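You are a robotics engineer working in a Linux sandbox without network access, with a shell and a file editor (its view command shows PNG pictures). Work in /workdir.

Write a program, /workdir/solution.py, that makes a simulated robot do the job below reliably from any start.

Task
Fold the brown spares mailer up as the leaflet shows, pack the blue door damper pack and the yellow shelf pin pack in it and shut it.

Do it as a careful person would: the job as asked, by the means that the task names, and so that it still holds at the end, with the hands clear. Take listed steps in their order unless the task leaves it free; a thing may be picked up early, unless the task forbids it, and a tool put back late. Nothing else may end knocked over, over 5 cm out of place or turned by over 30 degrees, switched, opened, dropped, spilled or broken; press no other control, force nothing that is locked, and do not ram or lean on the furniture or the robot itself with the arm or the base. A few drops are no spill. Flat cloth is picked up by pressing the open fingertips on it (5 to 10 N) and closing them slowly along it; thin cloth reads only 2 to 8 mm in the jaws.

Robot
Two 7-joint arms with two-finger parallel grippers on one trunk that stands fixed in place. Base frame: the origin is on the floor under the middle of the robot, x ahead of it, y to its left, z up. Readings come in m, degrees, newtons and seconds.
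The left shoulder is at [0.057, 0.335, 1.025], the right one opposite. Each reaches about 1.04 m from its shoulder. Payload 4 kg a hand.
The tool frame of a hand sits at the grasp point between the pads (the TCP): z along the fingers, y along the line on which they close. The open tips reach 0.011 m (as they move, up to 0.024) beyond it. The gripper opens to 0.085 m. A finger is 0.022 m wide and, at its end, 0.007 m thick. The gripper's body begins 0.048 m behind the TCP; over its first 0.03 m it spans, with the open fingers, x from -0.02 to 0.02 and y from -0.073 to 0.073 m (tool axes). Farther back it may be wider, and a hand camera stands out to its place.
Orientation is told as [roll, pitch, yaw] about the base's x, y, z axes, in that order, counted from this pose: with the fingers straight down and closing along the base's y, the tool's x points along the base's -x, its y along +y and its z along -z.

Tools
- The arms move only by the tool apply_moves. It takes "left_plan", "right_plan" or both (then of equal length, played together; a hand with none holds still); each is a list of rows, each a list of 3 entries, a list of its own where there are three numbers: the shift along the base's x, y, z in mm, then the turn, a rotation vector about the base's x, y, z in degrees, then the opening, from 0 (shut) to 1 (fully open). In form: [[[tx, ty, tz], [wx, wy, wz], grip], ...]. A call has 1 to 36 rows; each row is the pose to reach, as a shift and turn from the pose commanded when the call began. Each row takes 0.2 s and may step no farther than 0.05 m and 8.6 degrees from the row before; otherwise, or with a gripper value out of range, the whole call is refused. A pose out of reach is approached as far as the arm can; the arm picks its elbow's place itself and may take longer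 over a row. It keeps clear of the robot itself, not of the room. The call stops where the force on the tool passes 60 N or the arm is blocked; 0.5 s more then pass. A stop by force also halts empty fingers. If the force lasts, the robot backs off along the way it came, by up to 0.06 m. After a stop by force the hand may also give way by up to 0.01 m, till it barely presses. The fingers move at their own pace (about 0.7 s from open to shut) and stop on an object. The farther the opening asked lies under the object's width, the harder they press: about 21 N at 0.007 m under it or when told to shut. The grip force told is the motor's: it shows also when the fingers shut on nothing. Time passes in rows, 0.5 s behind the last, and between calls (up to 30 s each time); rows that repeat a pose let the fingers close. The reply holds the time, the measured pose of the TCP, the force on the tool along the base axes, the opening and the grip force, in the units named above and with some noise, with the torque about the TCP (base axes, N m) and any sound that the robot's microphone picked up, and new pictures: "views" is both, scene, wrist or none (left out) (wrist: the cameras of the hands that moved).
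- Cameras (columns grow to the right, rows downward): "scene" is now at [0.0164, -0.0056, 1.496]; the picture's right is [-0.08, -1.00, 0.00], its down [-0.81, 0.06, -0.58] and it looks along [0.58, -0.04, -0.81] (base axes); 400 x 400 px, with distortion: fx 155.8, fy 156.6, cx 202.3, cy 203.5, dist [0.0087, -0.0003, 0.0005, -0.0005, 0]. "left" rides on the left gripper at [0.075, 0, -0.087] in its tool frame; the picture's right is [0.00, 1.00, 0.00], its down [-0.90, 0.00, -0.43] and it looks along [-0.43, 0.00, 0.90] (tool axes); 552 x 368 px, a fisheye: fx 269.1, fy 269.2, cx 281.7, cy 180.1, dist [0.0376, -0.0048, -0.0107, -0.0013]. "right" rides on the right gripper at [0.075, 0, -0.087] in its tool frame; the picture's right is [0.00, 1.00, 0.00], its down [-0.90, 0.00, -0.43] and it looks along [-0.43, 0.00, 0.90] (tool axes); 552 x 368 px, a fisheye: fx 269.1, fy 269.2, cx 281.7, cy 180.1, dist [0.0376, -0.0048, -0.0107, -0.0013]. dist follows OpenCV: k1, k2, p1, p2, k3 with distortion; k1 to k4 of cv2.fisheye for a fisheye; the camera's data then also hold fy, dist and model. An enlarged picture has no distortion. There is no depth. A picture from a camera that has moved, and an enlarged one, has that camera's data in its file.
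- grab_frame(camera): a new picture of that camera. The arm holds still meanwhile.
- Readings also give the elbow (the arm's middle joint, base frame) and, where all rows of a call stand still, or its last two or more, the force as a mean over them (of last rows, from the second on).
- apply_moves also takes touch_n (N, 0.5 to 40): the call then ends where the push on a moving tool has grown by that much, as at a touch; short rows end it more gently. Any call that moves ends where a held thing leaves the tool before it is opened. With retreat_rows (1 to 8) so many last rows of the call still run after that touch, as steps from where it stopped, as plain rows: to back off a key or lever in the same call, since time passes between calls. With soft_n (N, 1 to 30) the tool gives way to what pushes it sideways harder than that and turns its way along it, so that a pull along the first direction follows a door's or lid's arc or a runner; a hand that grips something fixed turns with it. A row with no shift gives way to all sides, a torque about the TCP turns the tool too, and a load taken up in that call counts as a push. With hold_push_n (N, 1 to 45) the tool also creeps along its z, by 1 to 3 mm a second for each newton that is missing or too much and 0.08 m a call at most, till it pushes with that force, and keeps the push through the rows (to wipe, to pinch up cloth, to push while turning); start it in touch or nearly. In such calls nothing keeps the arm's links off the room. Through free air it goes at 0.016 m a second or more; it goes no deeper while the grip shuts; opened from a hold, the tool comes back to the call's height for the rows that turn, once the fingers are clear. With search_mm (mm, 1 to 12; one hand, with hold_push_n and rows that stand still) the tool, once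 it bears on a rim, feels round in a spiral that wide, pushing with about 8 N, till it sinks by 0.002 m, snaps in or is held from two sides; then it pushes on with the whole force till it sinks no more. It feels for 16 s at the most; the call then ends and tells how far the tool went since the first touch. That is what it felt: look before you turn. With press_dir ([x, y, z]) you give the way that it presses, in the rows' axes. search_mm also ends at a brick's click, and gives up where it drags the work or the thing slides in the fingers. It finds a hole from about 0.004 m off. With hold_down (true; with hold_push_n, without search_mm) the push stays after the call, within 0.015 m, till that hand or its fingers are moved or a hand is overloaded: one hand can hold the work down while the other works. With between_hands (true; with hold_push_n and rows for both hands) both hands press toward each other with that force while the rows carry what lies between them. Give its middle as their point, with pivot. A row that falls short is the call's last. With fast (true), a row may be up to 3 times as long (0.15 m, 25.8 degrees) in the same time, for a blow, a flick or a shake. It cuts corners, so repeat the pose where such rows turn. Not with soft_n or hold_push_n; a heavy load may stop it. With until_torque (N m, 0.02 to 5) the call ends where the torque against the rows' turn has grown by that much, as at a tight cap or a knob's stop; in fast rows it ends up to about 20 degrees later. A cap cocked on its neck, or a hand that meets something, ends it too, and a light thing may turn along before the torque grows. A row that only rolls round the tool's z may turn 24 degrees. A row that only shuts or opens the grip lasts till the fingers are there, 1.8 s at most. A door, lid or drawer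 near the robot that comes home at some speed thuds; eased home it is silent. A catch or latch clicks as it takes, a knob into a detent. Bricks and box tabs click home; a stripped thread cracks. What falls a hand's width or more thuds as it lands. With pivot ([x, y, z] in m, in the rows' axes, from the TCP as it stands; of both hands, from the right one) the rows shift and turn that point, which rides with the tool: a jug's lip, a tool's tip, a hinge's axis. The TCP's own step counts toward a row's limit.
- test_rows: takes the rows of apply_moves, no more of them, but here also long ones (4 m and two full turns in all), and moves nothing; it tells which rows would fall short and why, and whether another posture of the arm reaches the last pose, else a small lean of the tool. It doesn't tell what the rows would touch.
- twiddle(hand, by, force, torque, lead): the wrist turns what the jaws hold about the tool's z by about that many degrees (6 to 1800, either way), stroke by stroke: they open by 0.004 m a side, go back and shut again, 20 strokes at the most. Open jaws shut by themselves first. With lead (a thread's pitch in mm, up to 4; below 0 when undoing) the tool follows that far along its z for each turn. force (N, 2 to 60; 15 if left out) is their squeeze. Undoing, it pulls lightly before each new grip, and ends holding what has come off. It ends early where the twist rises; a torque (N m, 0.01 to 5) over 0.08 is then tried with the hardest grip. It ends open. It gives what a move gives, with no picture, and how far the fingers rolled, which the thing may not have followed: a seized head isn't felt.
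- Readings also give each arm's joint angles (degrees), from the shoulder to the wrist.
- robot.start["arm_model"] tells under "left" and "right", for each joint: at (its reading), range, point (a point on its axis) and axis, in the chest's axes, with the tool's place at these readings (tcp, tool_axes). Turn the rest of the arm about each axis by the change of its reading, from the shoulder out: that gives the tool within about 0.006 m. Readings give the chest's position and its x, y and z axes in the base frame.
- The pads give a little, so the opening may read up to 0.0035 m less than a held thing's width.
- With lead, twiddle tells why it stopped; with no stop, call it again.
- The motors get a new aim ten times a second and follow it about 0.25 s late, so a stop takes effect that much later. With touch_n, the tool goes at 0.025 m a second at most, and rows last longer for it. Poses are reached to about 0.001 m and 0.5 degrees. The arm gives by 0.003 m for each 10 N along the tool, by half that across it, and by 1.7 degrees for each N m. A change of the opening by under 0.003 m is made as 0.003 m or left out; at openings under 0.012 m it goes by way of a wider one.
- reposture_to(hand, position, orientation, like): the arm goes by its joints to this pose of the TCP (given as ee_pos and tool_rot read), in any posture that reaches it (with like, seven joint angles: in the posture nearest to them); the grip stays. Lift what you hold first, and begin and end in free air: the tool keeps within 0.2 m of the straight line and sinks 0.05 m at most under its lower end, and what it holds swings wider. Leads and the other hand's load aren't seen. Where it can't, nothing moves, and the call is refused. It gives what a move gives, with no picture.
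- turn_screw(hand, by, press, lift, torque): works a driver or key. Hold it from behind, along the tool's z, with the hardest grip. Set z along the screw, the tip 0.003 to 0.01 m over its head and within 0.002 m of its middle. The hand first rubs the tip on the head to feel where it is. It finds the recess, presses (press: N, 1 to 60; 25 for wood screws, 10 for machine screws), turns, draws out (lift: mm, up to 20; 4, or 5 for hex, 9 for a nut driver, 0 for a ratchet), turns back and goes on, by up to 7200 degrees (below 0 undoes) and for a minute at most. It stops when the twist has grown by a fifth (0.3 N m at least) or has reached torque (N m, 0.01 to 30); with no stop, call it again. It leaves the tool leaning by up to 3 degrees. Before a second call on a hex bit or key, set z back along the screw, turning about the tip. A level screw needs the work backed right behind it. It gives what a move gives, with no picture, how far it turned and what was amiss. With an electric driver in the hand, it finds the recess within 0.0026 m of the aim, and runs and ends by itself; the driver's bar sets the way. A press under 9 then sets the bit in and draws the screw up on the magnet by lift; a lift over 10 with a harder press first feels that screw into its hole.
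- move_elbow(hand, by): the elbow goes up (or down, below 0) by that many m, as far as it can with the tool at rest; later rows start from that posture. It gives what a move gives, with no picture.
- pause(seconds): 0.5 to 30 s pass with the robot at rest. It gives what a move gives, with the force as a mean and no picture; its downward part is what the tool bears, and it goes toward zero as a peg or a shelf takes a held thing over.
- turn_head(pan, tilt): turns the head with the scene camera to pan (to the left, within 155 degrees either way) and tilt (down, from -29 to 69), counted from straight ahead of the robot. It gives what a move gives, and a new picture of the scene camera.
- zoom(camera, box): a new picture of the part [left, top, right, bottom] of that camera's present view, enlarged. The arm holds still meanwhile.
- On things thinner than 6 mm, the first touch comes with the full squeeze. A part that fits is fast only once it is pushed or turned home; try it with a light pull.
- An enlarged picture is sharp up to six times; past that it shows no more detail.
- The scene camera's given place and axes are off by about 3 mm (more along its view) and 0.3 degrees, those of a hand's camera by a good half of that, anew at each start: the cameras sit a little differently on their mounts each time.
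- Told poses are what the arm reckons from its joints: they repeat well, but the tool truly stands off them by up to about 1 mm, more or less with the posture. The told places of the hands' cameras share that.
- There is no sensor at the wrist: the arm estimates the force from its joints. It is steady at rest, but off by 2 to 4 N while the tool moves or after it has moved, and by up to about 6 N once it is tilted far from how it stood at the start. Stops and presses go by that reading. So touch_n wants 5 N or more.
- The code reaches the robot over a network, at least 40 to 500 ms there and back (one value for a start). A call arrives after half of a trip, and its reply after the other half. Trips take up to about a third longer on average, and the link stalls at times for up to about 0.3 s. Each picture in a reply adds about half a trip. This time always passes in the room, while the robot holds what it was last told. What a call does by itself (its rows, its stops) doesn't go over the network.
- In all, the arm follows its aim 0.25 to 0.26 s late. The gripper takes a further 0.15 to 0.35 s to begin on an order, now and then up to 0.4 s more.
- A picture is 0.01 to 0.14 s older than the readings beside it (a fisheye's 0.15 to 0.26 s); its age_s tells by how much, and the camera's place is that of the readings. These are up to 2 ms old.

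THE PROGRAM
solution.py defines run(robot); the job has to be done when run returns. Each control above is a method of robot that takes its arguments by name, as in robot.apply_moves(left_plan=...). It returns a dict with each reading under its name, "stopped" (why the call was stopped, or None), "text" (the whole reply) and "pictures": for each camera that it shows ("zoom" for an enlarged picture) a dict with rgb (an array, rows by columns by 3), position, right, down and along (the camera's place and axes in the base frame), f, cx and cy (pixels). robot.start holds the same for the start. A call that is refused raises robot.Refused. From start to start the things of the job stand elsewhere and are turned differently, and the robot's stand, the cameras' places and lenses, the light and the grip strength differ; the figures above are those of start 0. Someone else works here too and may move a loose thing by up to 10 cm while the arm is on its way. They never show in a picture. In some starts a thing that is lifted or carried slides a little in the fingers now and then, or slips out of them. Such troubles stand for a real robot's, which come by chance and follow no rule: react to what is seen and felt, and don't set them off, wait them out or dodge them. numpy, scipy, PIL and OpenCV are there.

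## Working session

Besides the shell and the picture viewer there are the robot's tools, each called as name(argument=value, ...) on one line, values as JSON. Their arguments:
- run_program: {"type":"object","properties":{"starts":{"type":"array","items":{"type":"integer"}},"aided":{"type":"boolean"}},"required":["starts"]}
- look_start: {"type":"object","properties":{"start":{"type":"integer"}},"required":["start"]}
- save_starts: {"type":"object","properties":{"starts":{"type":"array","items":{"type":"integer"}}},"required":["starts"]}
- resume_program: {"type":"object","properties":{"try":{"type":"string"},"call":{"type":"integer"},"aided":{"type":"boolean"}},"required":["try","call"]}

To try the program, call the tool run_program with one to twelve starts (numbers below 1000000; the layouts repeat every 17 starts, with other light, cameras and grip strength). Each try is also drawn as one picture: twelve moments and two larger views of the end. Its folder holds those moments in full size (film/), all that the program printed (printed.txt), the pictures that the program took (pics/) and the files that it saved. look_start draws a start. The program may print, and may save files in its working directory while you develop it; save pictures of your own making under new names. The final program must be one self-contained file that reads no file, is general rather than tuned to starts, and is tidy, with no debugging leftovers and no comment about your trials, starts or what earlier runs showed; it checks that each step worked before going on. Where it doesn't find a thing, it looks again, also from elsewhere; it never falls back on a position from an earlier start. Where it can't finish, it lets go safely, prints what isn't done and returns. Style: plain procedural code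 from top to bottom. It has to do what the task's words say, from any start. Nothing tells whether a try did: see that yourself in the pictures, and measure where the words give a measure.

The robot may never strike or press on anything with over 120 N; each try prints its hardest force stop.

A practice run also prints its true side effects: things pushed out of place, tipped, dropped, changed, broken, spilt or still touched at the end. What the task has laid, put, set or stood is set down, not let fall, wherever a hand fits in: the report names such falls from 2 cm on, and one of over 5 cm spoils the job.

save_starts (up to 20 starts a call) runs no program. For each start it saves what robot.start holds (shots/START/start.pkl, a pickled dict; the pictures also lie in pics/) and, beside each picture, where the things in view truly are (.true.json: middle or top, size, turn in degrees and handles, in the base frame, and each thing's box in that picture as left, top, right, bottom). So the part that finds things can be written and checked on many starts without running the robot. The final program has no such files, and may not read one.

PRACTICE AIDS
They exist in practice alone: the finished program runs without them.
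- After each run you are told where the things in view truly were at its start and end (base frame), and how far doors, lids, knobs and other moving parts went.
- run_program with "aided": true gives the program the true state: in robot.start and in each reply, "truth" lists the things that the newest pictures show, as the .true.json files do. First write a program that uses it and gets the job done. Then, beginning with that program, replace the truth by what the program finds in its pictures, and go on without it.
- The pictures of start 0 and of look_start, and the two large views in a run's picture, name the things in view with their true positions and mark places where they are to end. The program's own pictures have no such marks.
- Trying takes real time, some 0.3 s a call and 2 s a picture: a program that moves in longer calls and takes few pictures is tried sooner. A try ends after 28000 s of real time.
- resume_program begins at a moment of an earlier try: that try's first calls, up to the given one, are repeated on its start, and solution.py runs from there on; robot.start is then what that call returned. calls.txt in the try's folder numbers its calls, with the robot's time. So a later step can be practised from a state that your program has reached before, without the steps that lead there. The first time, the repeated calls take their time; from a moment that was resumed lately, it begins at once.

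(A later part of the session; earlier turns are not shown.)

```bash
cd /workdir && ls && wc -l lib.py const.py model.py vision.py main.py dev2.py dev3.py && cat lib.py const.py model.py
```

```text
__pycache__
aid.py
clear.py
const.py
d1.py
d2.py
dev.py
dev2.py
dev3.py
dry.py
e1.py
e10.py
e11.py
e12.py
e13.py
e14.py
e15.py
e2.py
e20.py
e3.py
e4.py
e5.py
e6.py
e7.py
e8.py
e9.py
film.py
geo.py
lg.sh
lib.py
lk.py
main.py
main_031.py
mk.sh
mk2.sh
model.py
ortho.py
pics
runs
sheet.py
shots
solution.py
start0
steps.py
steps_old.py
tl.py
vision.py
vt.py
vt2.py
xlib.py
  136 lib.py
   16 const.py
   52 model.py
  238 vision.py
  658 main.py
   41 dev2.py
   30 dev3.py
 1171 total
import re
from itertools import permutations, product

import numpy as np
import cv2
from scipy.optimize import least_squares
from scipy.spatial.transform import Rotation

HANDS = ("left", "right")
DOWN = np.diag([-1.0, 1.0, -1.0])
S = {}


class Trouble(Exception):
    """A motion went wrong; the hands back off and it is tried again."""


class Unfinished(Exception):
    """A step cannot be done."""


def turned(v, degrees):
    c, s = np.cos(np.radians(degrees)), np.sin(np.radians(degrees))
    return np.array([c * v[0] - s * v[1], s * v[0] + c * v[1], *v[2:]], float)


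def heading(v):
    return np.degrees(np.arctan2(v[1], v[0]))


def wrapped(degrees):
    return (degrees + 180.0) % 360.0 - 180.0


def pose(tip, yaw, grip, lean=(0, 0)):
    return np.array([*tip, *lean, yaw, grip], float)


def tip_length(grip):
    s = np.clip((grip * 42.5 + 7.7) / 57.15, 0, 1)
    return 24 - 25.36 * (0.9909 - np.sqrt(1 - s * s))


def tool_of(p):
    axes = (Rotation.from_rotvec([-p[4], p[3], 0], degrees=True)
            * Rotation.from_euler("z", p[5], degrees=True)).as_matrix() @ DOWN
    return p[:3] - axes[:, 2] * tip_length(p[6]), axes


def measured(hand):
    reply, aim = S["reply"], S["aim"][hand]
    axes = Rotation.from_euler("xyz", reply[hand + "_tool_rot"], degrees=True).as_matrix() @ DOWN
    back = -axes[:, 2]
    lean = back[:2] * np.degrees(np.arccos(min(back[2], 1))) / max(np.hypot(*back[:2]), 1e-9)
    upright = Rotation.from_rotvec([lean[1], -lean[0], 0], degrees=True).as_matrix() @ axes
    yaw = heading(-upright[:, 0])
    tip = np.array(reply[hand + "_ee_pos"]) * 1000 + axes[:, 2] * tip_length(aim[6])
    return pose(tip, aim[5] + wrapped(yaw - aim[5]), aim[6], lean)


def force(hand):
    return np.array(S["reply"][hand + "_contact_force"])


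def width(hand):
    return S["reply"][hand + "_gripper_width"] * 1000


def call(name, **arguments):
    S["reply"] = getattr(S["robot"], name)(**arguments)
    return S["reply"]


def begin(robot):
    S.update(robot=robot, reply=robot.start, aim={}, bends={}, packs={}, offset=np.zeros(3))
    for hand, sign in zip(HANDS, (-1, 1)):
        yaw = sign * (robot.start[hand + "_joint angles"][6] - 145)
        S["aim"][hand] = pose((0, 0, 0), yaw, min(1, width(hand) / 85))
        S["aim"][hand] = measured(hand)


def move(left=None, right=None, step=45.0, turn=8.2, rest=0, careful=False, **options):
    paths = {h: w for h, w in zip(HANDS, (left, right)) if w is not None}
    now = {h: S["aim"][h] for h in paths}
    rows = []
    for i in range(max(map(len, paths.values()))):
        goal = {h: w[min(i, len(w) - 1)] for h, w in paths.items()}
        count = 1
        while True:
            leg = [{h: now[h] + (goal[h] - now[h]) * j / count for h in paths} for j in range(count + 1)]
            worst = 0
            for h in paths:
                places, axes = zip(*(tool_of(row[h]) for row in leg))
                turns = Rotation.from_matrix(np.array(axes))
                worst = max(worst, np.linalg.norm(np.diff(places, axis=0), axis=1).max() / step,
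                            np.degrees((turns[1:] * turns[:-1].inv()).magnitude().max()) / turn)
            if worst <= 1.0001:
                break
            count = max(count + 1, int(count * worst))
        rows += leg[1:]
        now = goal
    rows += rows[-1:] * rest
    while rows:
        plans, count = {}, min(36, len(rows))
        for h in paths:
            place0, axes0 = tool_of(S["aim"][h])
            plans[h] = []
            for row in rows[:count]:
                place, axes = tool_of(row[h])
                spin = Rotation.from_matrix(axes @ axes0.T).as_rotvec(degrees=True)
                if np.linalg.norm(spin) > 168:
                    break
                plans[h].append([(place - place0).tolist(), spin.tolist(), float(np.clip(row[h][6], 0, 1))])
            count = len(plans[h])
        reply = call("apply_moves", **{h + "_plan": plans[h][:count] for h in paths}, **options)
        before = dict(S["aim"])
        S["aim"].update(rows[count - 1])
        if reply["stopped"]:
            S["aim"] = {h: measured(h) for h in HANDS}
            if careful:
                return False
            if "left the tool" not in reply["stopped"]:
                raise Trouble(reply["stopped"])
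            count = int(re.search(r"in row (\d+)", reply["text"]).group(1))
            return move(**{h: [row.get(h, before[h]) for row in rows[count - 1:]] for h in HANDS}, step=step, turn=turn)
        rows = rows[count:]
    return True


def shifted(hand, by=(0, 0, 0), grip=None):
    p = S["aim"][hand].copy()
    p[:3] += by
    if grip is not None:
        p[2] -= tip_length(grip) - tip_length(p[6])
        p[6] = grip
    return p


YAWS = {"left": 145, "right": -145}
HIGH = 260
NEAREST = 195
SHOULDER = np.array([58.0, -335.0, 1025.0])
HAND = 309.5
STRETCH = 705
PACKING = (0, 220, -60)
PACK = np.array([90.0, 46.0, 17.0])
SPOTS = [(s * x, y) for s in (-1, 1) for x, y in ((125, 0), (175, 0), (100, -25), (70, -70), (60, 80), (55, 170), (80, 180))] + [
    (0, -35), (0, -70), (0, 150), (0, 200)]
# The angles that a crease can take, then those at which it counts as folded.
CREASE_LIMITS = {"front": (0, 125, 72, 115), "back": (0, 125, 72, 115), "front ear": (-70, 125, 65, 120), "back ear": (-70, 125, 65, 120),
                 "outer": (0, 93, 80, 100), "top": (0, 105, 72, 108), "inner": (0, 105, 81, 108), "wing": (0, 125, 70, 115),
                 "tuck": (0, 125, 36, 80), "lid": (-20, 95, 84, 100)}


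def mirrored(points):
    return points + [(-x, y) for x, y in reversed(points)]


def blank():
    """Each panel: its parent, a point on its crease, the way it lies from that crease, and its outline in the flat blank."""
    panels = {
        "floor": (None, None, None, mirrored([(93.2, -56.4), (93.2, 56.4)])),
        "front": ("floor", (0, -56.4), (0, -1), mirrored([(90, -56.4), (90, -115.5), (11, -115.5), (8, -107.7), (0.1, -104.5)])),
        "back": ("floor", (0, 56.4), (0, 1), mirrored([(90, 56.4), (90, 115.6)])),
        "lid": ("back", (0, 115.6), (0, 1), mirrored([(82.3, 115.6), (82.3, 225.1)])),
        "tuck": ("lid", (0, 225.1), (0, 1), mirrored([(77.2, 225.1), (77.2, 256), (75.5, 264.4), (70.8, 271.6), (63.6, 276.3), (55.2, 278)])),
    }
    for s in (1, -1):
        def sided(points):
            return [(s * x, y) for x, y in points]
        for wall, t in (("front", -1), ("back", 1)):
            panels[wall + " ear", s] = (wall, (s * 90, 0), (s, 0), sided([(90, t * 59.7), (142.2, t * 59.7), (142.2, t * 97.5), (118, t * 113), (90, t * 113)]))
        panels["outer", s] = ("floor", (s * 93.2, 0), (s, 0), sided([(93.2, -57.8), (152.3, -57.8), (152.3, 57.8), (93.2, 57.8)]))
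        panels["top", s] = (("outer", s), (s * 152.3, 0), (s, 0), sided([(152.3, -53.7), (159.1, -53.7), (159.1, 53.7), (152.3, 53.7)]))
        panels["inner", s] = (("top", s), (s * 159.1, 0), (s, 0), sided([(159.1, -53.7), (215.5, -50.8), (215.5, 50.8), (159.1, 53.7)]))
        panels["wing", s] = ("lid", (s * 82.3, 0), (s, 0), sided([(82.3, 117), (95, 121), (106.5, 129), (119.5, 144.8), (131.6, 164), (131.6, 201), (82.3, 219)]))
    return panels


PANELS = blank()
SLOTS = [[(s * 84.3, t * 17.8), (s * 89, t * 17.8), (s * 89, t * 41.5), (s * 84.3, t * 41.5)] for s in (1, -1) for t in (1, -1)]


def kind(crease):
    return crease if isinstance(crease, str) else crease[0]


def folded(bends):
    """Where each panel of the flat blank comes to lie, as a turn and a shift, with the creases bent by these angles."""
    places = {}
    for name, (parent, point, way, _) in PANELS.items():
        if parent is None:
            places[name] = np.eye(3), np.zeros(3)
            continue
        turn = cv2.Rodrigues(np.array([way[1], -way[0], 0]) * np.radians(bends.get(name, 0)))[0]
        point = np.array([*point, 1.5])
        above, shift = places[parent]
        places[name] = above @ turn, above @ (point - turn @ point) + shift
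    return places


def shape(bends):
    """The corners of each panel's middle plane in the mailer's frame."""
    return {name: np.array([(x, y, 1.5) for x, y in PANELS[name][3]]) @ turn.T + shift for name, (turn, shift) in folded(bends).items()}
```

```bash
cd /workdir && cat vision.py
```

```text
def rim_points(outlines, faces):
    """Points every few mm along these outlines, on these faces of the card, each with the step to the next."""
    rows = []
    for corners in map(np.array, outlines):
        for a, b in zip(corners, np.roll(corners, -1, 0)):
            count = max(round(np.linalg.norm(b - a) / 5), 1)
            rows += [[(*(a + (b - a) * (i + 0.5) / count), z), (*((b - a) / count), 0)] for i in range(count) for z in faces]
    return np.array(rows)


def on_creases(name):
    """For each crease of this panel, which of its rim points lie on it."""
    points = RIMS[name][:, 0, :2]
    marks = {}
    for other, (parent, point, way, _) in PANELS.items():
        if parent is not None and name in (other, parent):
            u, v = np.int32(points + np.multiply(way, 2) + 300.5).T
            marks[other] = (np.abs((points - point) @ way) < 0.1) & (AREAS[other][v, u] > 0)
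    return marks


AREAS = {name: cv2.fillPoly(np.zeros((600, 600), np.uint8), [np.int32((np.array(panel[3]) + 300) * 8)], 1, shift=3)
         for name, panel in PANELS.items()}
RIMS = {name: rim_points([panel[3]], (0, 3)) for name, panel in PANELS.items()}
RIMS["floor"] = np.vstack([RIMS["floor"], rim_points(SLOTS, (3,))])
CREASES = {name: on_creases(name) for name in PANELS}


def as_view(shot, offset=np.zeros(3)):
    axes = np.array([shot["right"], shot["down"], shot["along"]])
    return dict(rgb=shot["rgb"], axes=axes, place=np.array(shot["position"]) * 1000 + offset @ axes, f=shot["f"],
                centre=np.array([shot["cx"], shot["cy"]]), clear=np.ones(shot["rgb"].shape[:2], np.uint8), edges={})


def project(view, points):
    local = (points - view["place"]) @ view["axes"].T
    return local[..., :2] / np.maximum(local[..., 2:], 1) * view["f"] + view["centre"]


def hide_fingers(view, p, gap):
    place, axes = tool_of(p)
    tip = tip_length(gap / 85)
    for s in (1, -1):
        for part in (((-1, -1), (8, -1), (15, 10), (15, 50), (-1, 50)), ((0, 36), (18, 36), (50, 64), (50, 75), (-gap / 2, 75), (-gap / 2, 62))):
            corners = np.array([(x, s * (gap / 2 + y), tip - back) for x in (-12, 12) for y, back in part])
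            cv2.fillConvexPoly(view["clear"], cv2.convexHull(np.int32(project(view, place + corners @ axes.T))), 0)


def edge_maps(view, scale):
    """For twelve directions, how far an edge stands out from its surroundings at each pixel of the picture, so much shrunk."""
    if scale not in view["edges"]:
        def shrunk(image):
            return cv2.resize(np.float32(image), None, fx=1 / scale, fy=1 / scale, interpolation=cv2.INTER_AREA)

        colours = np.log(shrunk(view["rgb"]) + 12) @ np.float32([[0.33, 2], [0.34, 0], [0.33, -2]])
        x, y = np.meshgrid(np.arange(-6, 7), np.arange(-6, 7))
        maps = []
        for a in np.radians(np.arange(0, 180, 15)):
            along, across = x * np.cos(a) + y * np.sin(a), y * np.cos(a) - x * np.sin(a)
            kernel = across * np.exp(-across ** 2 / 1.6 - along ** 2 / 12)
            maps.append(np.linalg.norm(cv2.filter2D(colours, -1, kernel / np.abs(kernel).sum()), axis=2))
        around = cv2.GaussianBlur(np.mean(maps, axis=0), (0, 0), 3)
        maps = np.clip((maps - around) / (around + 0.012), -0.5, 2) * (shrunk(view["clear"]) > 0.99)
        maps[:, [0, -1]] = maps[:, :, [0, -1]] = 0
        view["edges"][scale] = maps
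    return view["edges"][scale]


def visible_rims(view, spot, bends):
    """The rim points and steps of the mailer that the camera can see, in the base's axes, from the middle of its floor."""
    turn = cv2.Rodrigues(np.radians([0, 0, spot[3]]))[0]
    eye = (view["place"] - spot[:3]) @ turn
    places = folded(bends)
    rims = []
    for name, (axes, shift) in places.items():
        share = np.ones(len(RIMS[name]))
        for crease, marks in CREASES[name].items():
            share[marks] = np.clip(abs(bends.get(crease, 0)) / 80 - 0.3, 0, 0.5)
        rims.append(np.dstack([RIMS[name][:, 0] @ axes.T + shift, RIMS[name][:, 1] @ axes.T * share[:, None]]).transpose(0, 2, 1)[share > 0])
    rims = np.vstack(rims)
    seen = np.ones(len(rims), bool)
    for name, (axes, shift) in places.items():
        points, source = (rims[:, 0] - shift) @ axes - [0, 0, 1.5], (eye - shift) @ axes - [0, 0, 1.5]
        behind = np.flatnonzero(points[:, 2] * source[2] < -0.01)
        share = points[behind, 2:] / (points[behind, 2:] - source[2])
        u, v = np.clip(points[behind, :2] * (1 - share) + source[:2] * share + 300.5, 0, 599).astype(int).T
        seen[behind[AREAS[name][v, u] > 0]] = False
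    return rims[seen] @ turn.T


def support(view, scale, rims, middles):
    """How well the picture bears out these rims, laid at each of these middles."""
    maps = edge_maps(view, scale)
    middle = np.mean(middles, axis=0)
    steps = project(view, middle + rims[:, 0] + rims[:, 1]) - project(view, middle + rims[:, 0])
    lengths = np.minimum(np.linalg.norm(steps, axis=1) * np.linalg.norm(middle - view["place"]) / view["f"], np.linalg.norm(rims[:, 1], axis=1))
    direction = np.round(np.degrees(np.arctan2(steps[:, 1], steps[:, 0])) / 15).astype(int) % 12
    x, y, z = (np.add.outer(a, b) for a, b in zip(np.float32(view["axes"] @ (middles - view["place"]).T), np.float32(view["axes"] @ rims[:, 0].T)))
    rows, columns = maps.shape[1:]
    u = np.clip((x / z * view["f"] + view["centre"][0] + 0.5) / scale - 0.5, 0, columns - 1)
    v = np.clip((y / z * view["f"] + view["centre"][1] + 0.5) / scale - 0.5, 0, rows - 1) + direction * rows
    return cv2.remap(maps.reshape(-1, columns), np.float32(u), np.float32(v), cv2.INTER_LINEAR) @ lengths


def best_spots(view, scale, spot, bends, span, step, turns, heights=(0,)):
    """Tries the mailer on a grid round spot (x, y, bench height, yaw); gives each turn's best support and place, best first."""
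    ticks = np.arange(-span, span + 0.01, step)
    shifts = np.stack(np.meshgrid(ticks, ticks, heights), axis=-1).reshape(-1, 3)
    shifts[:, :2] += shifts[:, 2:] * (view["place"] - spot[:3])[:2] / (view["place"][2] - spot[2])
    found = []
    for turn in turns:
        stride = 1 if len(shifts) < 500 else 3 if len(shifts) < 5000 else 7
        scores = stride * support(view, scale, visible_rims(view, spot + [0, 0, 0, turn], bends)[::stride], spot[:3] + shifts)
        found.append((scores.max(), spot + [*shifts[scores.argmax()], turn]))
    return sorted(found, key=lambda f: -f[0])


def settled(view, spot, bends, scales, rising=False):
    """The best support and place near spot, found on ever finer pictures."""
    for scale in scales:
        step = 0.5 * scale * np.linalg.norm(spot[:3] - view["place"]) / view["f"]
        rise = np.arange(-2, 3) * 1.5 * step if rising else (0,)
        for _ in range(5):
            before = spot
            score, spot = best_spots(view, scale, spot, bends, 4 * step, step, np.arange(-2, 3) * 0.4 * step, rise)[0]
            if np.allclose(before, spot):
                break
    return score, spot


def coverage(view, spot, bends):
    """The edge strength along all visible rims, each pixel taken once, less what a true rim must at least show."""
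    maps = edge_maps(view, 1)
    rims = visible_rims(view, spot, bends)
    ends = np.stack([project(view, spot[:3] + rims[:, 0] + s * rims[:, 1]) for s in (-0.5, 0.5)], axis=1)
    steps = ends[:, 1] - ends[:, 0]
    direction = np.round(np.degrees(np.arctan2(steps[:, 1], steps[:, 0])) / 15).astype(int) % 12
    canvas = np.zeros(maps.shape[1:], np.uint8)
    for d in np.unique(direction):
        cv2.polylines(canvas, np.int32(ends[direction == d] * 16), False, int(d) + 1, shift=4)
    canvas = cv2.dilate(canvas, np.ones((3, 3))) * view["clear"]
    v, u = np.nonzero(canvas)
    return (maps[canvas[v, u] - 1, v, u] - 0.35).sum()


def best_bend(view, spot, bends, names, angles):
    """The angle of these creases that the picture bears out best; of near equals, the nearest to the one expected."""
    def merit(angle):
        return coverage(view, spot, {**bends, **dict.fromkeys(names, angle)}) - 0.2 * abs(angle - bends.get(names[0], 0))
    return dict.fromkeys(names, float(max(angles, key=merit)))


def loose(bends):
    """The bent creases that no rolled side wall holds."""
    rolled = [s for s in (1, -1) if bends.get(("inner", s), 0) > 80]
    held = [(name, s) for s in rolled for name in ("front ear", "back ear", "outer", "top", "inner")] + ["front", "back"] * len(rolled)
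    return [name for name in bends if name not in held]


def fitted(view, spot, bends, doubtful, rising):
    """Support, place and bends of the mailer in a picture: it may have been shifted, and the doubtful creases may stand anyhow."""
    bends = dict(bends)
    starts = [spot] + [s for _, s in best_spots(view, 4, spot, bends, 130, 5, range(-45, 46, 3))[:4]]
    spot = max((settled(view, s, bends, (3, 2, 1), rising) for s in starts), key=lambda f: f[0])[1]
    for names in doubtful:
        bends.update(best_bend(view, spot, bends, names, np.arange(*CREASE_LIMITS[kind(names[0])][:2], 2)))
    for stride in (2, 1, 1):
        for name in loose(bends):
            bends.update(best_bend(view, spot, bends, [name], bends[name] + stride * np.arange(-4, 5)))
        score, spot = settled(view, spot, bends, (1,), rising)
    return score, spot, bends


def on_plane(view, pixels, height):
    rays = np.column_stack([(pixels - view["centre"]) / view["f"], np.ones(len(pixels))]) @ view["axes"]
    return view["place"] + rays * (height - view["place"][2]) / np.minimum(rays[:, 2:], -1e-3)


def quality(view, score, spot, bends):
    """The support for each mm of rim: about 0.7 and more for a true fit."""
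    return score / np.linalg.norm(visible_rims(view, spot, bends)[:, 1], axis=1).sum()


def searched(view, bends, heights):
    """The best support and place for the mailer anywhere before the robot."""
    middle = np.array([600.0, 0, np.mean(heights), 0])
    found = best_spots(view, 3, middle, bends, 350, 9, range(0, 360, 5), np.subtract(heights, middle[2]))
    return max((settled(view, spot, bends, (3, 2, 1), len(heights) > 1) for _, spot in found[:10]), key=lambda f: f[0])


def right_edge(view, spot):
    """The y of the bench's right edge: the strongest change of colour along a line that runs straight ahead."""
    ys = np.arange(spot[1] + 30, spot[1] - 450, -2.0)
    x, y = np.meshgrid(spot[0] + np.arange(-100, 400, 4.0), ys)
    pixels = np.float32(project(view, np.dstack([x, y, np.full_like(x, spot[2])])))
    colours = np.log(np.float32(cv2.remap(view["rgb"], pixels, None, cv2.INTER_LINEAR, borderMode=cv2.BORDER_REPLICATE)) + 12)
    hues = colours - 0.85 * colours.mean(axis=2, keepdims=True)
    steps = np.linalg.norm(np.median(hues[6:] - hues[:-6], axis=1), axis=1)
    near = slice(max(steps.argmax() - 5, 0), steps.argmax() + 6)
    return np.average(ys[3:-3][near], weights=steps[near] ** 2) if steps.max() > 0.04 else None


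def pack_corners(pack, base):
    """The eight corners of a pack (x, y, yaw, width) that lies flat or on its long side at this height."""
    size = np.array([PACK[0], pack[3], PACK[1] + PACK[2] - pack[3]])
    return np.array([turned(size * (x, y, z), pack[2]) + [*pack[:2], base] for x in (-0.5, 0.5) for y in (-0.5, 0.5) for z in (0, 1)])


def blobs(view, colour):
    """The pixels of each patch of this colour, once alone and once with the white that adjoins it."""
    logs = np.log(cv2.GaussianBlur(np.float32(view["rgb"]), (0, 0), 0.6) + 12)
    logs -= np.median(logs.reshape(-1, 3), axis=0)
    tinted = logs[..., 2] - logs[..., 0] > 0.65 if colour == "blue" else logs[..., 1] - logs[..., 2] > 0.36
    for mask in (tinted, tinted | (logs[..., 2] > 0.6)):
        labels = cv2.connectedComponents(cv2.dilate(np.uint8(mask), np.ones((3, 3))))[1]
        for label in np.flatnonzero(np.bincount(labels[tinted], minlength=1) > 25):
            yield np.argwhere((labels == label) & mask)[:, ::-1]


def seen_pack(view, colour, base):
    """Fits a pack's outline to each blob of its colour on the bench; gives the best one's misfit in mm and its place."""
    ways = np.array([turned([1, 0], a) for a in range(0, 360, 15)]).T
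    best = np.inf, None
    for pixels in blobs(view, colour):
        middle = on_plane(view, (pixels.min(axis=0) + pixels.max(axis=0))[None] / 2, base + 10)[0]
        pixel = (middle - view["place"]) @ view["axes"][2] / view["f"]
        if not (500 < len(pixels) * pixel ** 2 < 8000 and middle[0] < 1100 and -30 < middle[1] - S["edge"] < 520):
            continue
        extent = (pixels @ ways).max(axis=0) + 0.5
        for across, yaw in product(PACK[1:], (30, 90, 150)):
            fit = least_squares(lambda p: ((project(view, pack_corners([*p, across], base)) @ ways).max(axis=0) - extent) * pixel,
                                [*middle[:2], yaw], loss="soft_l1", max_nfev=30)
            misfit = np.abs(fit.fun).mean() + (across < PACK[1])
            if misfit < best[0]:
                best = misfit, np.array([*fit.x, across])
    return best
```

```bash
cd /workdir && sed -n 1,420p main.py
```

```text
def frame(turn=0, side=1):
    """Gives a maker of poses in the mailer's frame, turned by turn and, for side=-1, mirrored end for end."""
    x, y, yaw = S["box"] + [0, 0, turn]

    def at(hand, tip, camera, grip, lean=(0, 0)):
        spin = YAWS[hand] + wrapped(yaw + (camera if side > 0 else 180 - camera) - 180 - YAWS[hand])
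        return pose(turned(np.multiply(tip, [side, 1, 1]), yaw) + [x, y, S["table"]], spin, grip,
                    turned(np.multiply(lean, [side, 1]), yaw))
    return at


def corner(point, lean, across):
    """Where the middle of the fingertips is when a point so far across from it, in the lean's plane, is at point."""
    return np.array(point, float) - across * np.array([np.cos(np.radians(lean)), 0, -np.sin(np.radians(lean))])


def under_panel(crease, angle, radius, y):
    a = np.radians(angle)
    return [crease + radius * np.cos(a) + 1.5 * np.sin(a), y, 1.5 + radius * np.sin(a) - 1.5 * np.cos(a)]


def raised(p, height):
    return np.array([*p[:2], max(p[2], S["table"] + height), *p[3:]])


def parked(like=None):
    like = S["aim"]["left"] if like is None else like
    return pose([S["ahead"] - 110, S["edge"] + 360, S["table"] + 200], like[5], like[6])


def hand_view():
    S["aim"] = {hand: measured(hand) for hand in HANDS}
    camera = S["robot"].start["pictures"]["right"]
    half = 0.52 * camera["f"]
    shot = call("zoom", camera="right", box=[round(camera["cx"] - half), 0, round(camera["cx"] + half), round(2 * half)])
    view = as_view(shot["pictures"]["zoom"], S["offset"])
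    hide_fingers(view, S["aim"]["right"], width("right"))
    return view


def head_view(target, angle):
    """Turns the head to the target and enlarges what lies within this angle of it."""
    way = target - np.array(S["robot"].start["pictures"]["scene"]["position"]) * 1000
    tilt = np.clip(heading([np.hypot(*way[:2]), -way[2]]), 0, 68)
    camera = call("turn_head", pan=float(heading(way)), tilt=float(tilt))["pictures"]["scene"]
    half = camera["f"] * np.tan(np.radians(angle))
    middle = project(as_view(camera), target)
    return as_view(call("zoom", camera="scene", box=np.round([*(middle - half), *(middle + half)]).astype(int).tolist())["pictures"]["zoom"])


def clear_view():
    """Takes the right hand out of the head's sight of the bench."""
    right = S["aim"]["right"]
    move(right=[raised(right, HIGH), pose([400, S["edge"] - 230, S["table"] + HIGH + 60], right[5], 0)])


def sighted(yaw, doubtful=(), rising=False):
    """Holds the right hand's camera over the mailer; gives the fit's quality, the mailer's place, its bends and the picture."""
    left, right = S["aim"]["left"], S["aim"]["right"]
    way = S["box"][:2] + turned([0, -20], S["box"][2]) - SHOULDER[:2]
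    above = pose([*(SHOULDER[:2] + way * min(1, 645 / np.linalg.norm(way))), S["table"] + HIGH], np.clip(yaw, -315, 25), 0)
    move(left=[raised(left, 110), raised(parked(), left[2] - S["table"]), parked()], right=[raised(right, HIGH), above])
    view = hand_view()
    score, spot, bends = fitted(view, np.insert(S["box"], 2, S["table"]), S["bends"], doubtful, rising)
    return quality(view, score, spot, bends), spot, bends, view


def look(doubtful=()):
    """Measures where the mailer lies and how it is folded; looks again, from elsewhere, until the picture bears that out."""
    for swing in (0, 0, 30, -30, 0):
        standing = S["bends"].get("back", 0) > 45
        yaw = YAWS["right"] + wrapped(S["box"][2] - 270 - YAWS["right"]) if standing else S["aim"]["right"][5]
        fit, spot, bends, S["view"] = sighted(yaw + swing, doubtful)
        place = np.delete(spot, 2)
        centred = np.all(np.abs(place - S["box"]) < [45, 45, 25])
        if fit > 0.3:
            S["box"] = place
        else:
            clear_view()
            view = head_view(np.array([*S["box"][:2], S["table"]]), 25)
            S["box"] = np.delete(searched(view, S["bends"], [S["table"]])[1], 2)
        if fit > 0.45 and centred:
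            S["bends"] = bends
            return
        if fit <= 0.45 and standing and ["lid"] not in doubtful:
            doubtful = [["lid"], *doubtful]
    raise Unfinished("the mailer is not seen clearly")


def scan_for_packs(colours):
    """Finds these packs roughly with the head's camera."""
    for x, y, angle in ((800, 240, 19), (650, 240, 30), (850, 120, 16), (850, 360, 16)):
        view = head_view(np.array([x, S["edge"] + y, S["table"]]), angle)
        found = {colour: seen_pack(view, colour, S["table"]) for colour in colours}
        S["packs"].update({colour: pack for colour, (misfit, pack) in found.items() if misfit < 6.5})
        colours = [colour for colour, (misfit, _) in found.items() if misfit >= 6.5]
        if not colours:
            return
    raise Unfinished(f"the {colours[0]} pack is not found")


def calibrate():
    """Feels the bench's height and finds how the hand's camera sits, from two opposite views of the flat blank."""
    for _ in range(4):
        spots = []
        for yaw in (0, -180):
            fit, spot, _, view = sighted(yaw, rising=True)
            if fit > 0.45:
                spots.append(spot)
                S.update(box=np.delete(spot, 2), table=spot[2])
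        if len(spots) == 2 and np.linalg.norm((spots[1] - spots[0])[:3]) < 14:
            break
    else:
        raise Unfinished("the blank is not seen clearly")
    middle = np.mean(spots, axis=0)
    move(right=[pose([*middle[:2], middle[2] + 20], -180, 0)])
    if move(right=[pose([*middle[:2], middle[2] - 14], -180, 0)], step=3, careful=True, touch_n=6):
        raise Unfinished("the bench is not felt under the blank")
    S["table"] = S["aim"]["right"][2] - 3
    S["offset"] = view["axes"] @ ([*middle[:2], S["table"]] - np.array([*spots[1][:2], middle[2]]))


def survey():
    """Lifts the hands out of the way and finds the blank, the bench's right edge and the packs."""
    paths = {}
    for hand, y, yaw in (("left", 450, S["aim"]["left"][5]), ("right", -450, S["aim"]["right"][5])):
        top = shifted(hand, (0, 0, max(1190 - S["aim"][hand][2], 0)))
        paths[hand] = [top, pose([330, y, 1190], yaw, 0)]
    move(**paths)
    for x, y in ((600, 30), (600, -200), (600, 250), (450, 0)):
        view = head_view(np.array([x, y, 750]), 31)
        score, spot = searched(view, {}, range(650, 851, 50))
        if quality(view, score, spot, {}) > 0.6 and right_edge(view, spot) is not None:
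            break
    else:
        raise Unfinished("the blank is not found")
    S.update(box=np.delete(spot, 2), table=spot[2], edge=right_edge(view, spot))
    scan_for_packs(["blue", "yellow"])
    S["ahead"] = np.clip(min(pack_corners(pack, 0)[:, 0].min() for pack in S["packs"].values()) - 235, 425, 545)
    move(left=[raised(parked(), 1190 - S["table"]), parked()])
    calibrate()
    S["edge"] = right_edge(view, np.array([*spot[:2], S["table"]])) or S["edge"]
    look()


def footprint():
    """The corners of all panels, seen from above in the mailer's frame."""
    return np.vstack([corners[:, :2] for corners in shape(S["bends"]).values()])


def slide(goal):
    """Presses two fingertips on the flat blank and takes it a stroke toward goal, turning it clear of the robot and the packs."""
    box = S["box"].copy()
    yaw = wrapped(box[2] - goal[2])
    yaw -= np.clip(yaw, -44, 44)
    reach = [turned(point, goal[2] + yaw)[0] for point in footprint()]
    x = max(min(goal[0], S["ahead"] + 215 - max(reach)), NEAREST - min(reach))
    goal = np.array([x, goal[1] + min(abs(yaw) * 3, 110), goal[2] + yaw])
    change = np.array([*(goal[:2] - box[:2]), wrapped(goal[2] - box[2])]) * 1.25
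    change /= max(1, abs(change[2]) / 55, np.hypot(*change[:2]) / 110)

    def place(spot, t):
        return box[:2] + change[:2] * t + turned(spot, box[2] + change[2] * t)

    def merit(pair):
        left, right = (np.array([place(spot, t) for t in (0, 0.5, 1)]) for spot in pair)
        both = np.vstack([left, right])
        outside = max(S["edge"] + 25 - both[:, 1].min(), S["ahead"] - 150 - both[:, 0].min(),
                      np.linalg.norm(right - SHOULDER[:2], axis=1).max() - 730,
                      np.linalg.norm(left - SHOULDER[:2] * [1, -1], axis=1).max() - 690, both[:, 1].max() - S["edge"] - 350, 0)
        apart = np.linalg.norm(np.subtract(*pair))
        return min((left - right)[:, 1].min(), 160) + min(apart, 260) - 5 * outside - 5 * max(200 - apart, 0)

    pair = max(permutations(SPOTS, 2), key=merit)

    def left(t, z):
        return pose([*place(pair[0], t), S["table"] + z], 180, 0)

    def right(t, z):
        return pose([*place(pair[1], t), S["table"] + z + 3], -180, 0, (0, -20))

    move(left=[parked(left(0, 0)), left(0, 90), left(0, 14)], right=[right(0, 160), right(0, 90), right(0, 14)])
    move(left=[left(0, -2)], right=[right(0, -2)], step=5)
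    parts = (0.25, 0.5, 0.75, 1)
    move(left=[left(t, -2) for t in parts], right=[right(t, -2) for t in parts], step=15)
    move(left=[left(1, 30)], right=[right(1, 30)], step=16)
    S["box"] = box + 0.7 * change


def raise_wall(wall):
    """Lifts the overhanging front or back wall from below and presses it far over, so that it stays upright."""
    at = frame(-90 if wall == "front" else 90)

    def finger(x, z, lean=30):
        return at("right", corner([x, -20, z], lean, -11), 0, 1, (lean, 0))

    def push(angle, radius=48, lean=30):
        return finger(*under_panel(56.4, angle, radius, 0)[::2], lean)

    def on_floor(z, x=-15):
        return at("left", corner([x, -20, z], -15, -11), 180, 1, (-15, 0))

    def on_flap(z):
        return at("left", [0, -158, z + 3.8], -90, 1, (0, -20))

    if wall == "front":
        move(left=[parked(on_floor(0)), on_floor(80), on_floor(12)],
             right=[finger(150, 200), finger(150, 80), finger(135, -18)])
        move(left=[on_floor(-11)], right=[finger(105, -18)], step=6)
        move(right=[push(a) for a in (*range(0, 106, 15), 85, 65, 45, 30)], step=25)
        move(left=[on_floor(20), on_floor(60, -40), at("left", [-60, -120, 60], -90, 1, (0, -20)), on_flap(40), on_flap(12)])
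        move(left=[on_flap(-13)], step=12)
        way = [push(a, 50) for a in range(45, 101, 15)]
    else:
        move(left=[parked(on_flap(0)), at("left", [-150, -100, 170], -90, 1), on_flap(100), on_flap(12)],
             right=[finger(200, 200), finger(310, 60), finger(305, -28)])
        move(left=[on_flap(-13)], right=[finger(264, -28)], step=12)
        way = [push(a, 207) for a in range(0, 101, 10)] + [push(98, 150), push(96, 90), push(96, 50)]
    move(right=way + [push(110, 50), push(122, 52, 20), push(132, 52, 10)], step=25)
    move(right=[push(a, 55, 5) for a in range(140, 171, 10)], step=6)
    for angle in range(175, 191, 5):
        move(right=[push(angle, 55, 5)], step=6)
        if force("right")[2] > 40:
            break
    call("pause", seconds=6)
    move(right=[push(150, 52, 10), push(130, 50, 15), push(110, 50), push(90, 50), push(70, 50), finger(130, 50)])
    move(left=[on_flap(20), on_flap(110)], right=[finger(150, 100, 20), finger(190, HIGH, 0)])
    S["bends"].update({wall: 97, (wall + " ear", 1): -45, (wall + " ear", -1): -45})
    if wall == "back":
        S["bends"].update(front=84, lid=-4)


def carry(goal):
    """Pinches the front wall and slides the mailer to goal."""
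    box = S["box"].copy()
    turn = wrapped(goal[2] - box[2])
    lid_flat = S["bends"].get("back", 0) < 45
    turns = [turn % 360] if lid_flat else [turn, turn - 360 * np.sign(turn)] if abs(turn) > 150 else [turn]
    yaw, turn = min(((box[2] % 180 - k, t) for t in turns for k in (0, 180, 360)),
                    key=lambda o: max(abs(o[0] + 150), abs(o[0] + o[1] + 150)))
    count = int(abs(turn) / 16) + 1
    way = [box + np.array([*(goal[:2] - box[:2]), turn]) * t / count for t in range(1, count + 1)]
    for b in way:
        b[0] = max(b[0], NEAREST - min(turned(point, b[2])[0] for point in footprint()))

    def grasp(b, z, grip):
        return pose([*(b[:2] + turned([0, -56.4], b[2])), S["table"] + z], yaw + b[2] - box[2], grip)

    move(right=[grasp(box, HIGH, 0.55), grasp(box, 24, 0.55)])
    move(right=[grasp(box, 24, 0)], rest=4)
    if not 0.8 < width("right") < 7:
        raise Trouble("the right hand missed the front wall")
    move(right=[grasp(b, 25, 0) for b in way], step=25, careful=True)
    hand = S["aim"]["right"]
    reached = box[2] + hand[5] - yaw
    S["box"] = np.array([*(hand[:2] + turned([0, 56.4], reached)), wrapped(reached)])
    S["bends"]["front"] = 90
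    move(right=[grasp([*S["box"][:2], reached], 24, 0.55)], rest=3)


def is_folded(crease):
    low, high = CREASE_LIMITS[kind(crease)][2:]
    return low <= S["bends"].get(crease, 0) <= high


def clamping(side, z, grip):
    return frame(0, side)("left", [-46 - 0.14 * z, -56.4, z], 180, grip, (-8, 0))


def clamp(side):
    """The left hand grips the front wall and presses the mailer on the bench; the right one goes to its end."""
    at = frame(0, side)
    move(left=[parked(clamping(side, 0, 0.4)), at("left", [-170, -70, 170], 180, 0.4), clamping(side, 110, 0.4), clamping(side, 14, 0.4)],
         right=[at("right", [200, -60, HIGH], -90, 0), at("right", [200, -60, 120], -90, 0, (20, 0))])
    move(left=[clamping(side, 8, 0.1), clamping(side, 8, 0)], rest=3)
    if not 0.8 < width("left") < 7:
        raise Trouble("the left hand missed the front wall")
    move(left=[clamping(side, -6, 0)], step=5)


def unclamp(side):
    move(left=[clamping(side, 6, 0)], step=6)
    move(left=[clamping(side, 10, 0.4)], rest=3)
    move(left=[clamping(side, 110, 0.4), frame(0, side)("left", [-170, -70, 170], 180, 0.4)])


def fold_ears(side):
    """Strokes both ears of one end far into the mailer, so that they spring back to square."""
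    at = frame(0, side)
    clamp(side)
    for end, wall, swing, deepest in ((1, "back", -22, 39), (-1, "front", 0, 36.5)):
        def finger(x, y, z=21, share=1):
            return at("right", [x, end * y, z], swing * share - 90, 0, turned([53, 0], swing * share))

        if is_folded((wall + " ear", side)):
            continue
        move(right=[finger(190, 115, 40, 0), finger(124, 115, 13, 0)])
        move(right=[finger(125, 85, 13, 0), finger(130, 68, 13, 0), finger(127, 52, 13, 0), finger(114, 37, 16, 0.5)]
             + [finger(*p) for p in ((97, 26), (86, 18), (75, 18), (64, 27), (60, deepest))], step=12, rest=2)
        move(right=[finger(64, 25), finger(77, 17), finger(112, 20), finger(190, 30, 40)], step=20)
        S["bends"][wall + " ear", side] = 90
    unclamp(side)
    S["bends"].update(front=90, back=83)


def roll_side(side):
    """Lifts one side wall, rolls its inner wall down over the ears and presses the tabs into their slots."""
    at = frame(0, side)

    def jaws(x, z, gap, lean):
        return at("right", corner([x, -25, z], lean, -gap / 2), -90, gap / 85, (lean, 0))

    def lift(angle):
        return at("right", corner(under_panel(93.2, angle, 105, -25), 45, -34.5), -90, 55 / 85, (45, 0))

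    def finger(x, y, z, lean=0):
        return at("right", [x, y, z], -90, 0, (lean, 0))

    clamp(side)
    if S["bends"].get(("outer", -side), 0) < 45:
        move(right=[finger(190, 115, 132, 53), finger(120, 115, 132, 53)])
        move(right=[finger(120, 57, 132, 53)], step=12)
        move(right=[finger(120, 85, 132, 53), finger(200, 60, 132, 53)])
    move(right=[jaws(260, 60, 55, 45), jaws(255, -42, 55, 45), jaws(205, -42, 55, 45)])
    move(right=[lift(a) for a in range(0, 91, 15)], step=22)
    for k in ((70, 98, 55, 45), (56, 80, 53, 37), (50, 62, 50, 23), (55, 42, 42, 14), (60, 28, 36, 6),
              (64, 17, 32, 0), (70, 10, 26, 0), (79, 9, 16, 0), (90, 9, 0, 0)):
        move(right=[jaws(*k)], step=10, turn=5, rest=1)
    for x in (94, 98, 102):
        if width("right") < 13:
            break
        move(right=[jaws(x, 9, 0, 0)], step=4, rest=2)
    locked = width("right") < 13
    move(right=[jaws(75, 12, 30, 0)], rest=2)
    move(right=[jaws(75, 80, 30, 0)])
    if locked:
        move(right=[finger(88, -20, 85)], rest=3)
        move(right=[finger(88, -20, 66)])
        move(right=[finger(88, -20, 54)], step=2, rest=1)
    move(right=[finger(88, -20, 110), finger(170, -60, 150)])
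    unclamp(side)
    S["bends"].update(dict.fromkeys(["front", "back"] + [(name, side) for name in ("front ear", "back ear", "outer", "top", "inner")], 90))


def fold_wing(side):
    """The left hand holds the lid while the right one strokes a wing far over, so that it springs back to square."""
    at = frame(0, side)

    def hold(z, grip):
        return at("left", [5 - 0.18 * (z - 150), 56.4, z], 180, grip, (-10, 0))

    def finger(x, y):
        return at("right", [x, y, 128], -90, 0, (65, 0))

    aside = at("left", [-190, -40, 270], 180, 0.5)
    move(left=[parked(aside), aside, hold(270, 0.5), hold(156, 0.5)],
         right=[at("right", [200, -40, HIGH], -90, 0), finger(200, -20), finger(190, 95), finger(119, 95)])
    move(left=[hold(152, 0)], rest=4)
    if not 0.8 < width("left") < 7:
        raise Trouble("the left hand missed the lid")
    move(left=[hold(146, 0)], step=5)
    move(right=[finger(*p) for p in ((119, 72), (117, 52), (106, 37), (90, 26), (78, 18), (67, 18), (56, 27), (52, 39))],
         step=12, rest=2)
    move(right=[finger(56, 25), finger(69, 10), finger(90, -15), finger(190, -30)], step=20)
    move(left=[hold(156, 0.5)], rest=3)
    move(left=[hold(270, 0.5), aside])
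    S["bends"]["wing", side] = 91


def steadying(z):
    return frame()("left", [-97 - 0.3 * (z - 60), -22, z], 180, 0, (-17, 0))


def steady(right):
    """The left fingertips press on the near side wall while the right hand goes its way."""
    aside = frame()("left", [-190, 90, 200], 180, 0)
    move(left=[parked(aside), aside, steadying(130), steadying(70)], right=[right])
    move(left=[steadying(46)], step=6)


def unsteady():
    move(left=[steadying(130), frame()("left", [-190, 90, 200], 180, 0)])


def fold_tuck():
    """Pinches the tuck flap and bends it square; it springs half way back and so will bear on the front wall."""
    at = frame()

    def pinch(angle, radius, grip, back=0):
        a = np.radians(angle)
        return at("right", [40, 58 + back - radius * np.sin(a), 170 + radius * np.cos(a)], 0, grip, (0, -angle))

    steady(at("right", [70, 0, HIGH], 0, 0.5))
    move(right=[pinch(0, 80, 0.5), pinch(0, 14, 0.5)])
    move(right=[pinch(0, 14, 0)], rest=4)
    if not 0.8 < width("right") < 7:
        raise Trouble("the right hand missed the tuck flap")
    move(right=[pinch(a, 14, 0, a / 6) for a in range(10, 91, 10)], turn=6, rest=3)
    move(right=[pinch(a, 14, 0, (a - 50) / 3) for a in (70, 50)], turn=6)
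    move(right=[pinch(50, 14, 0.4)], rest=3)
    move(right=[pinch(50, 80, 0.4)])
    unsteady()
    S["bends"]["tuck"] = 50


def stretch(p):
    """How far the right wrist is from its shoulder in this pose."""
    place, axes = tool_of(p)
    return np.linalg.norm(place - HAND * axes[:, 2] - SHOULDER)


def room(points, radii, colour):
    """The least gap between these balls and the mailer or the other pack."""
    blocks = [(S["box"], (0, 0, 30), (95, 58, 30)), (S["box"], (0, 32, 135), (85, 30, 75))]
    blocks += [(pack, (0, 0, 0), PACK * [0.5, 0.5, 1]) for other, pack in S["packs"].items() if other != colour]
    gaps = []
    for place, middle, half in blocks:
        local = (points - [*place[:2], S["table"]]) @ cv2.Rodrigues(np.radians([0, 0, place[2]]))[0] - middle
```

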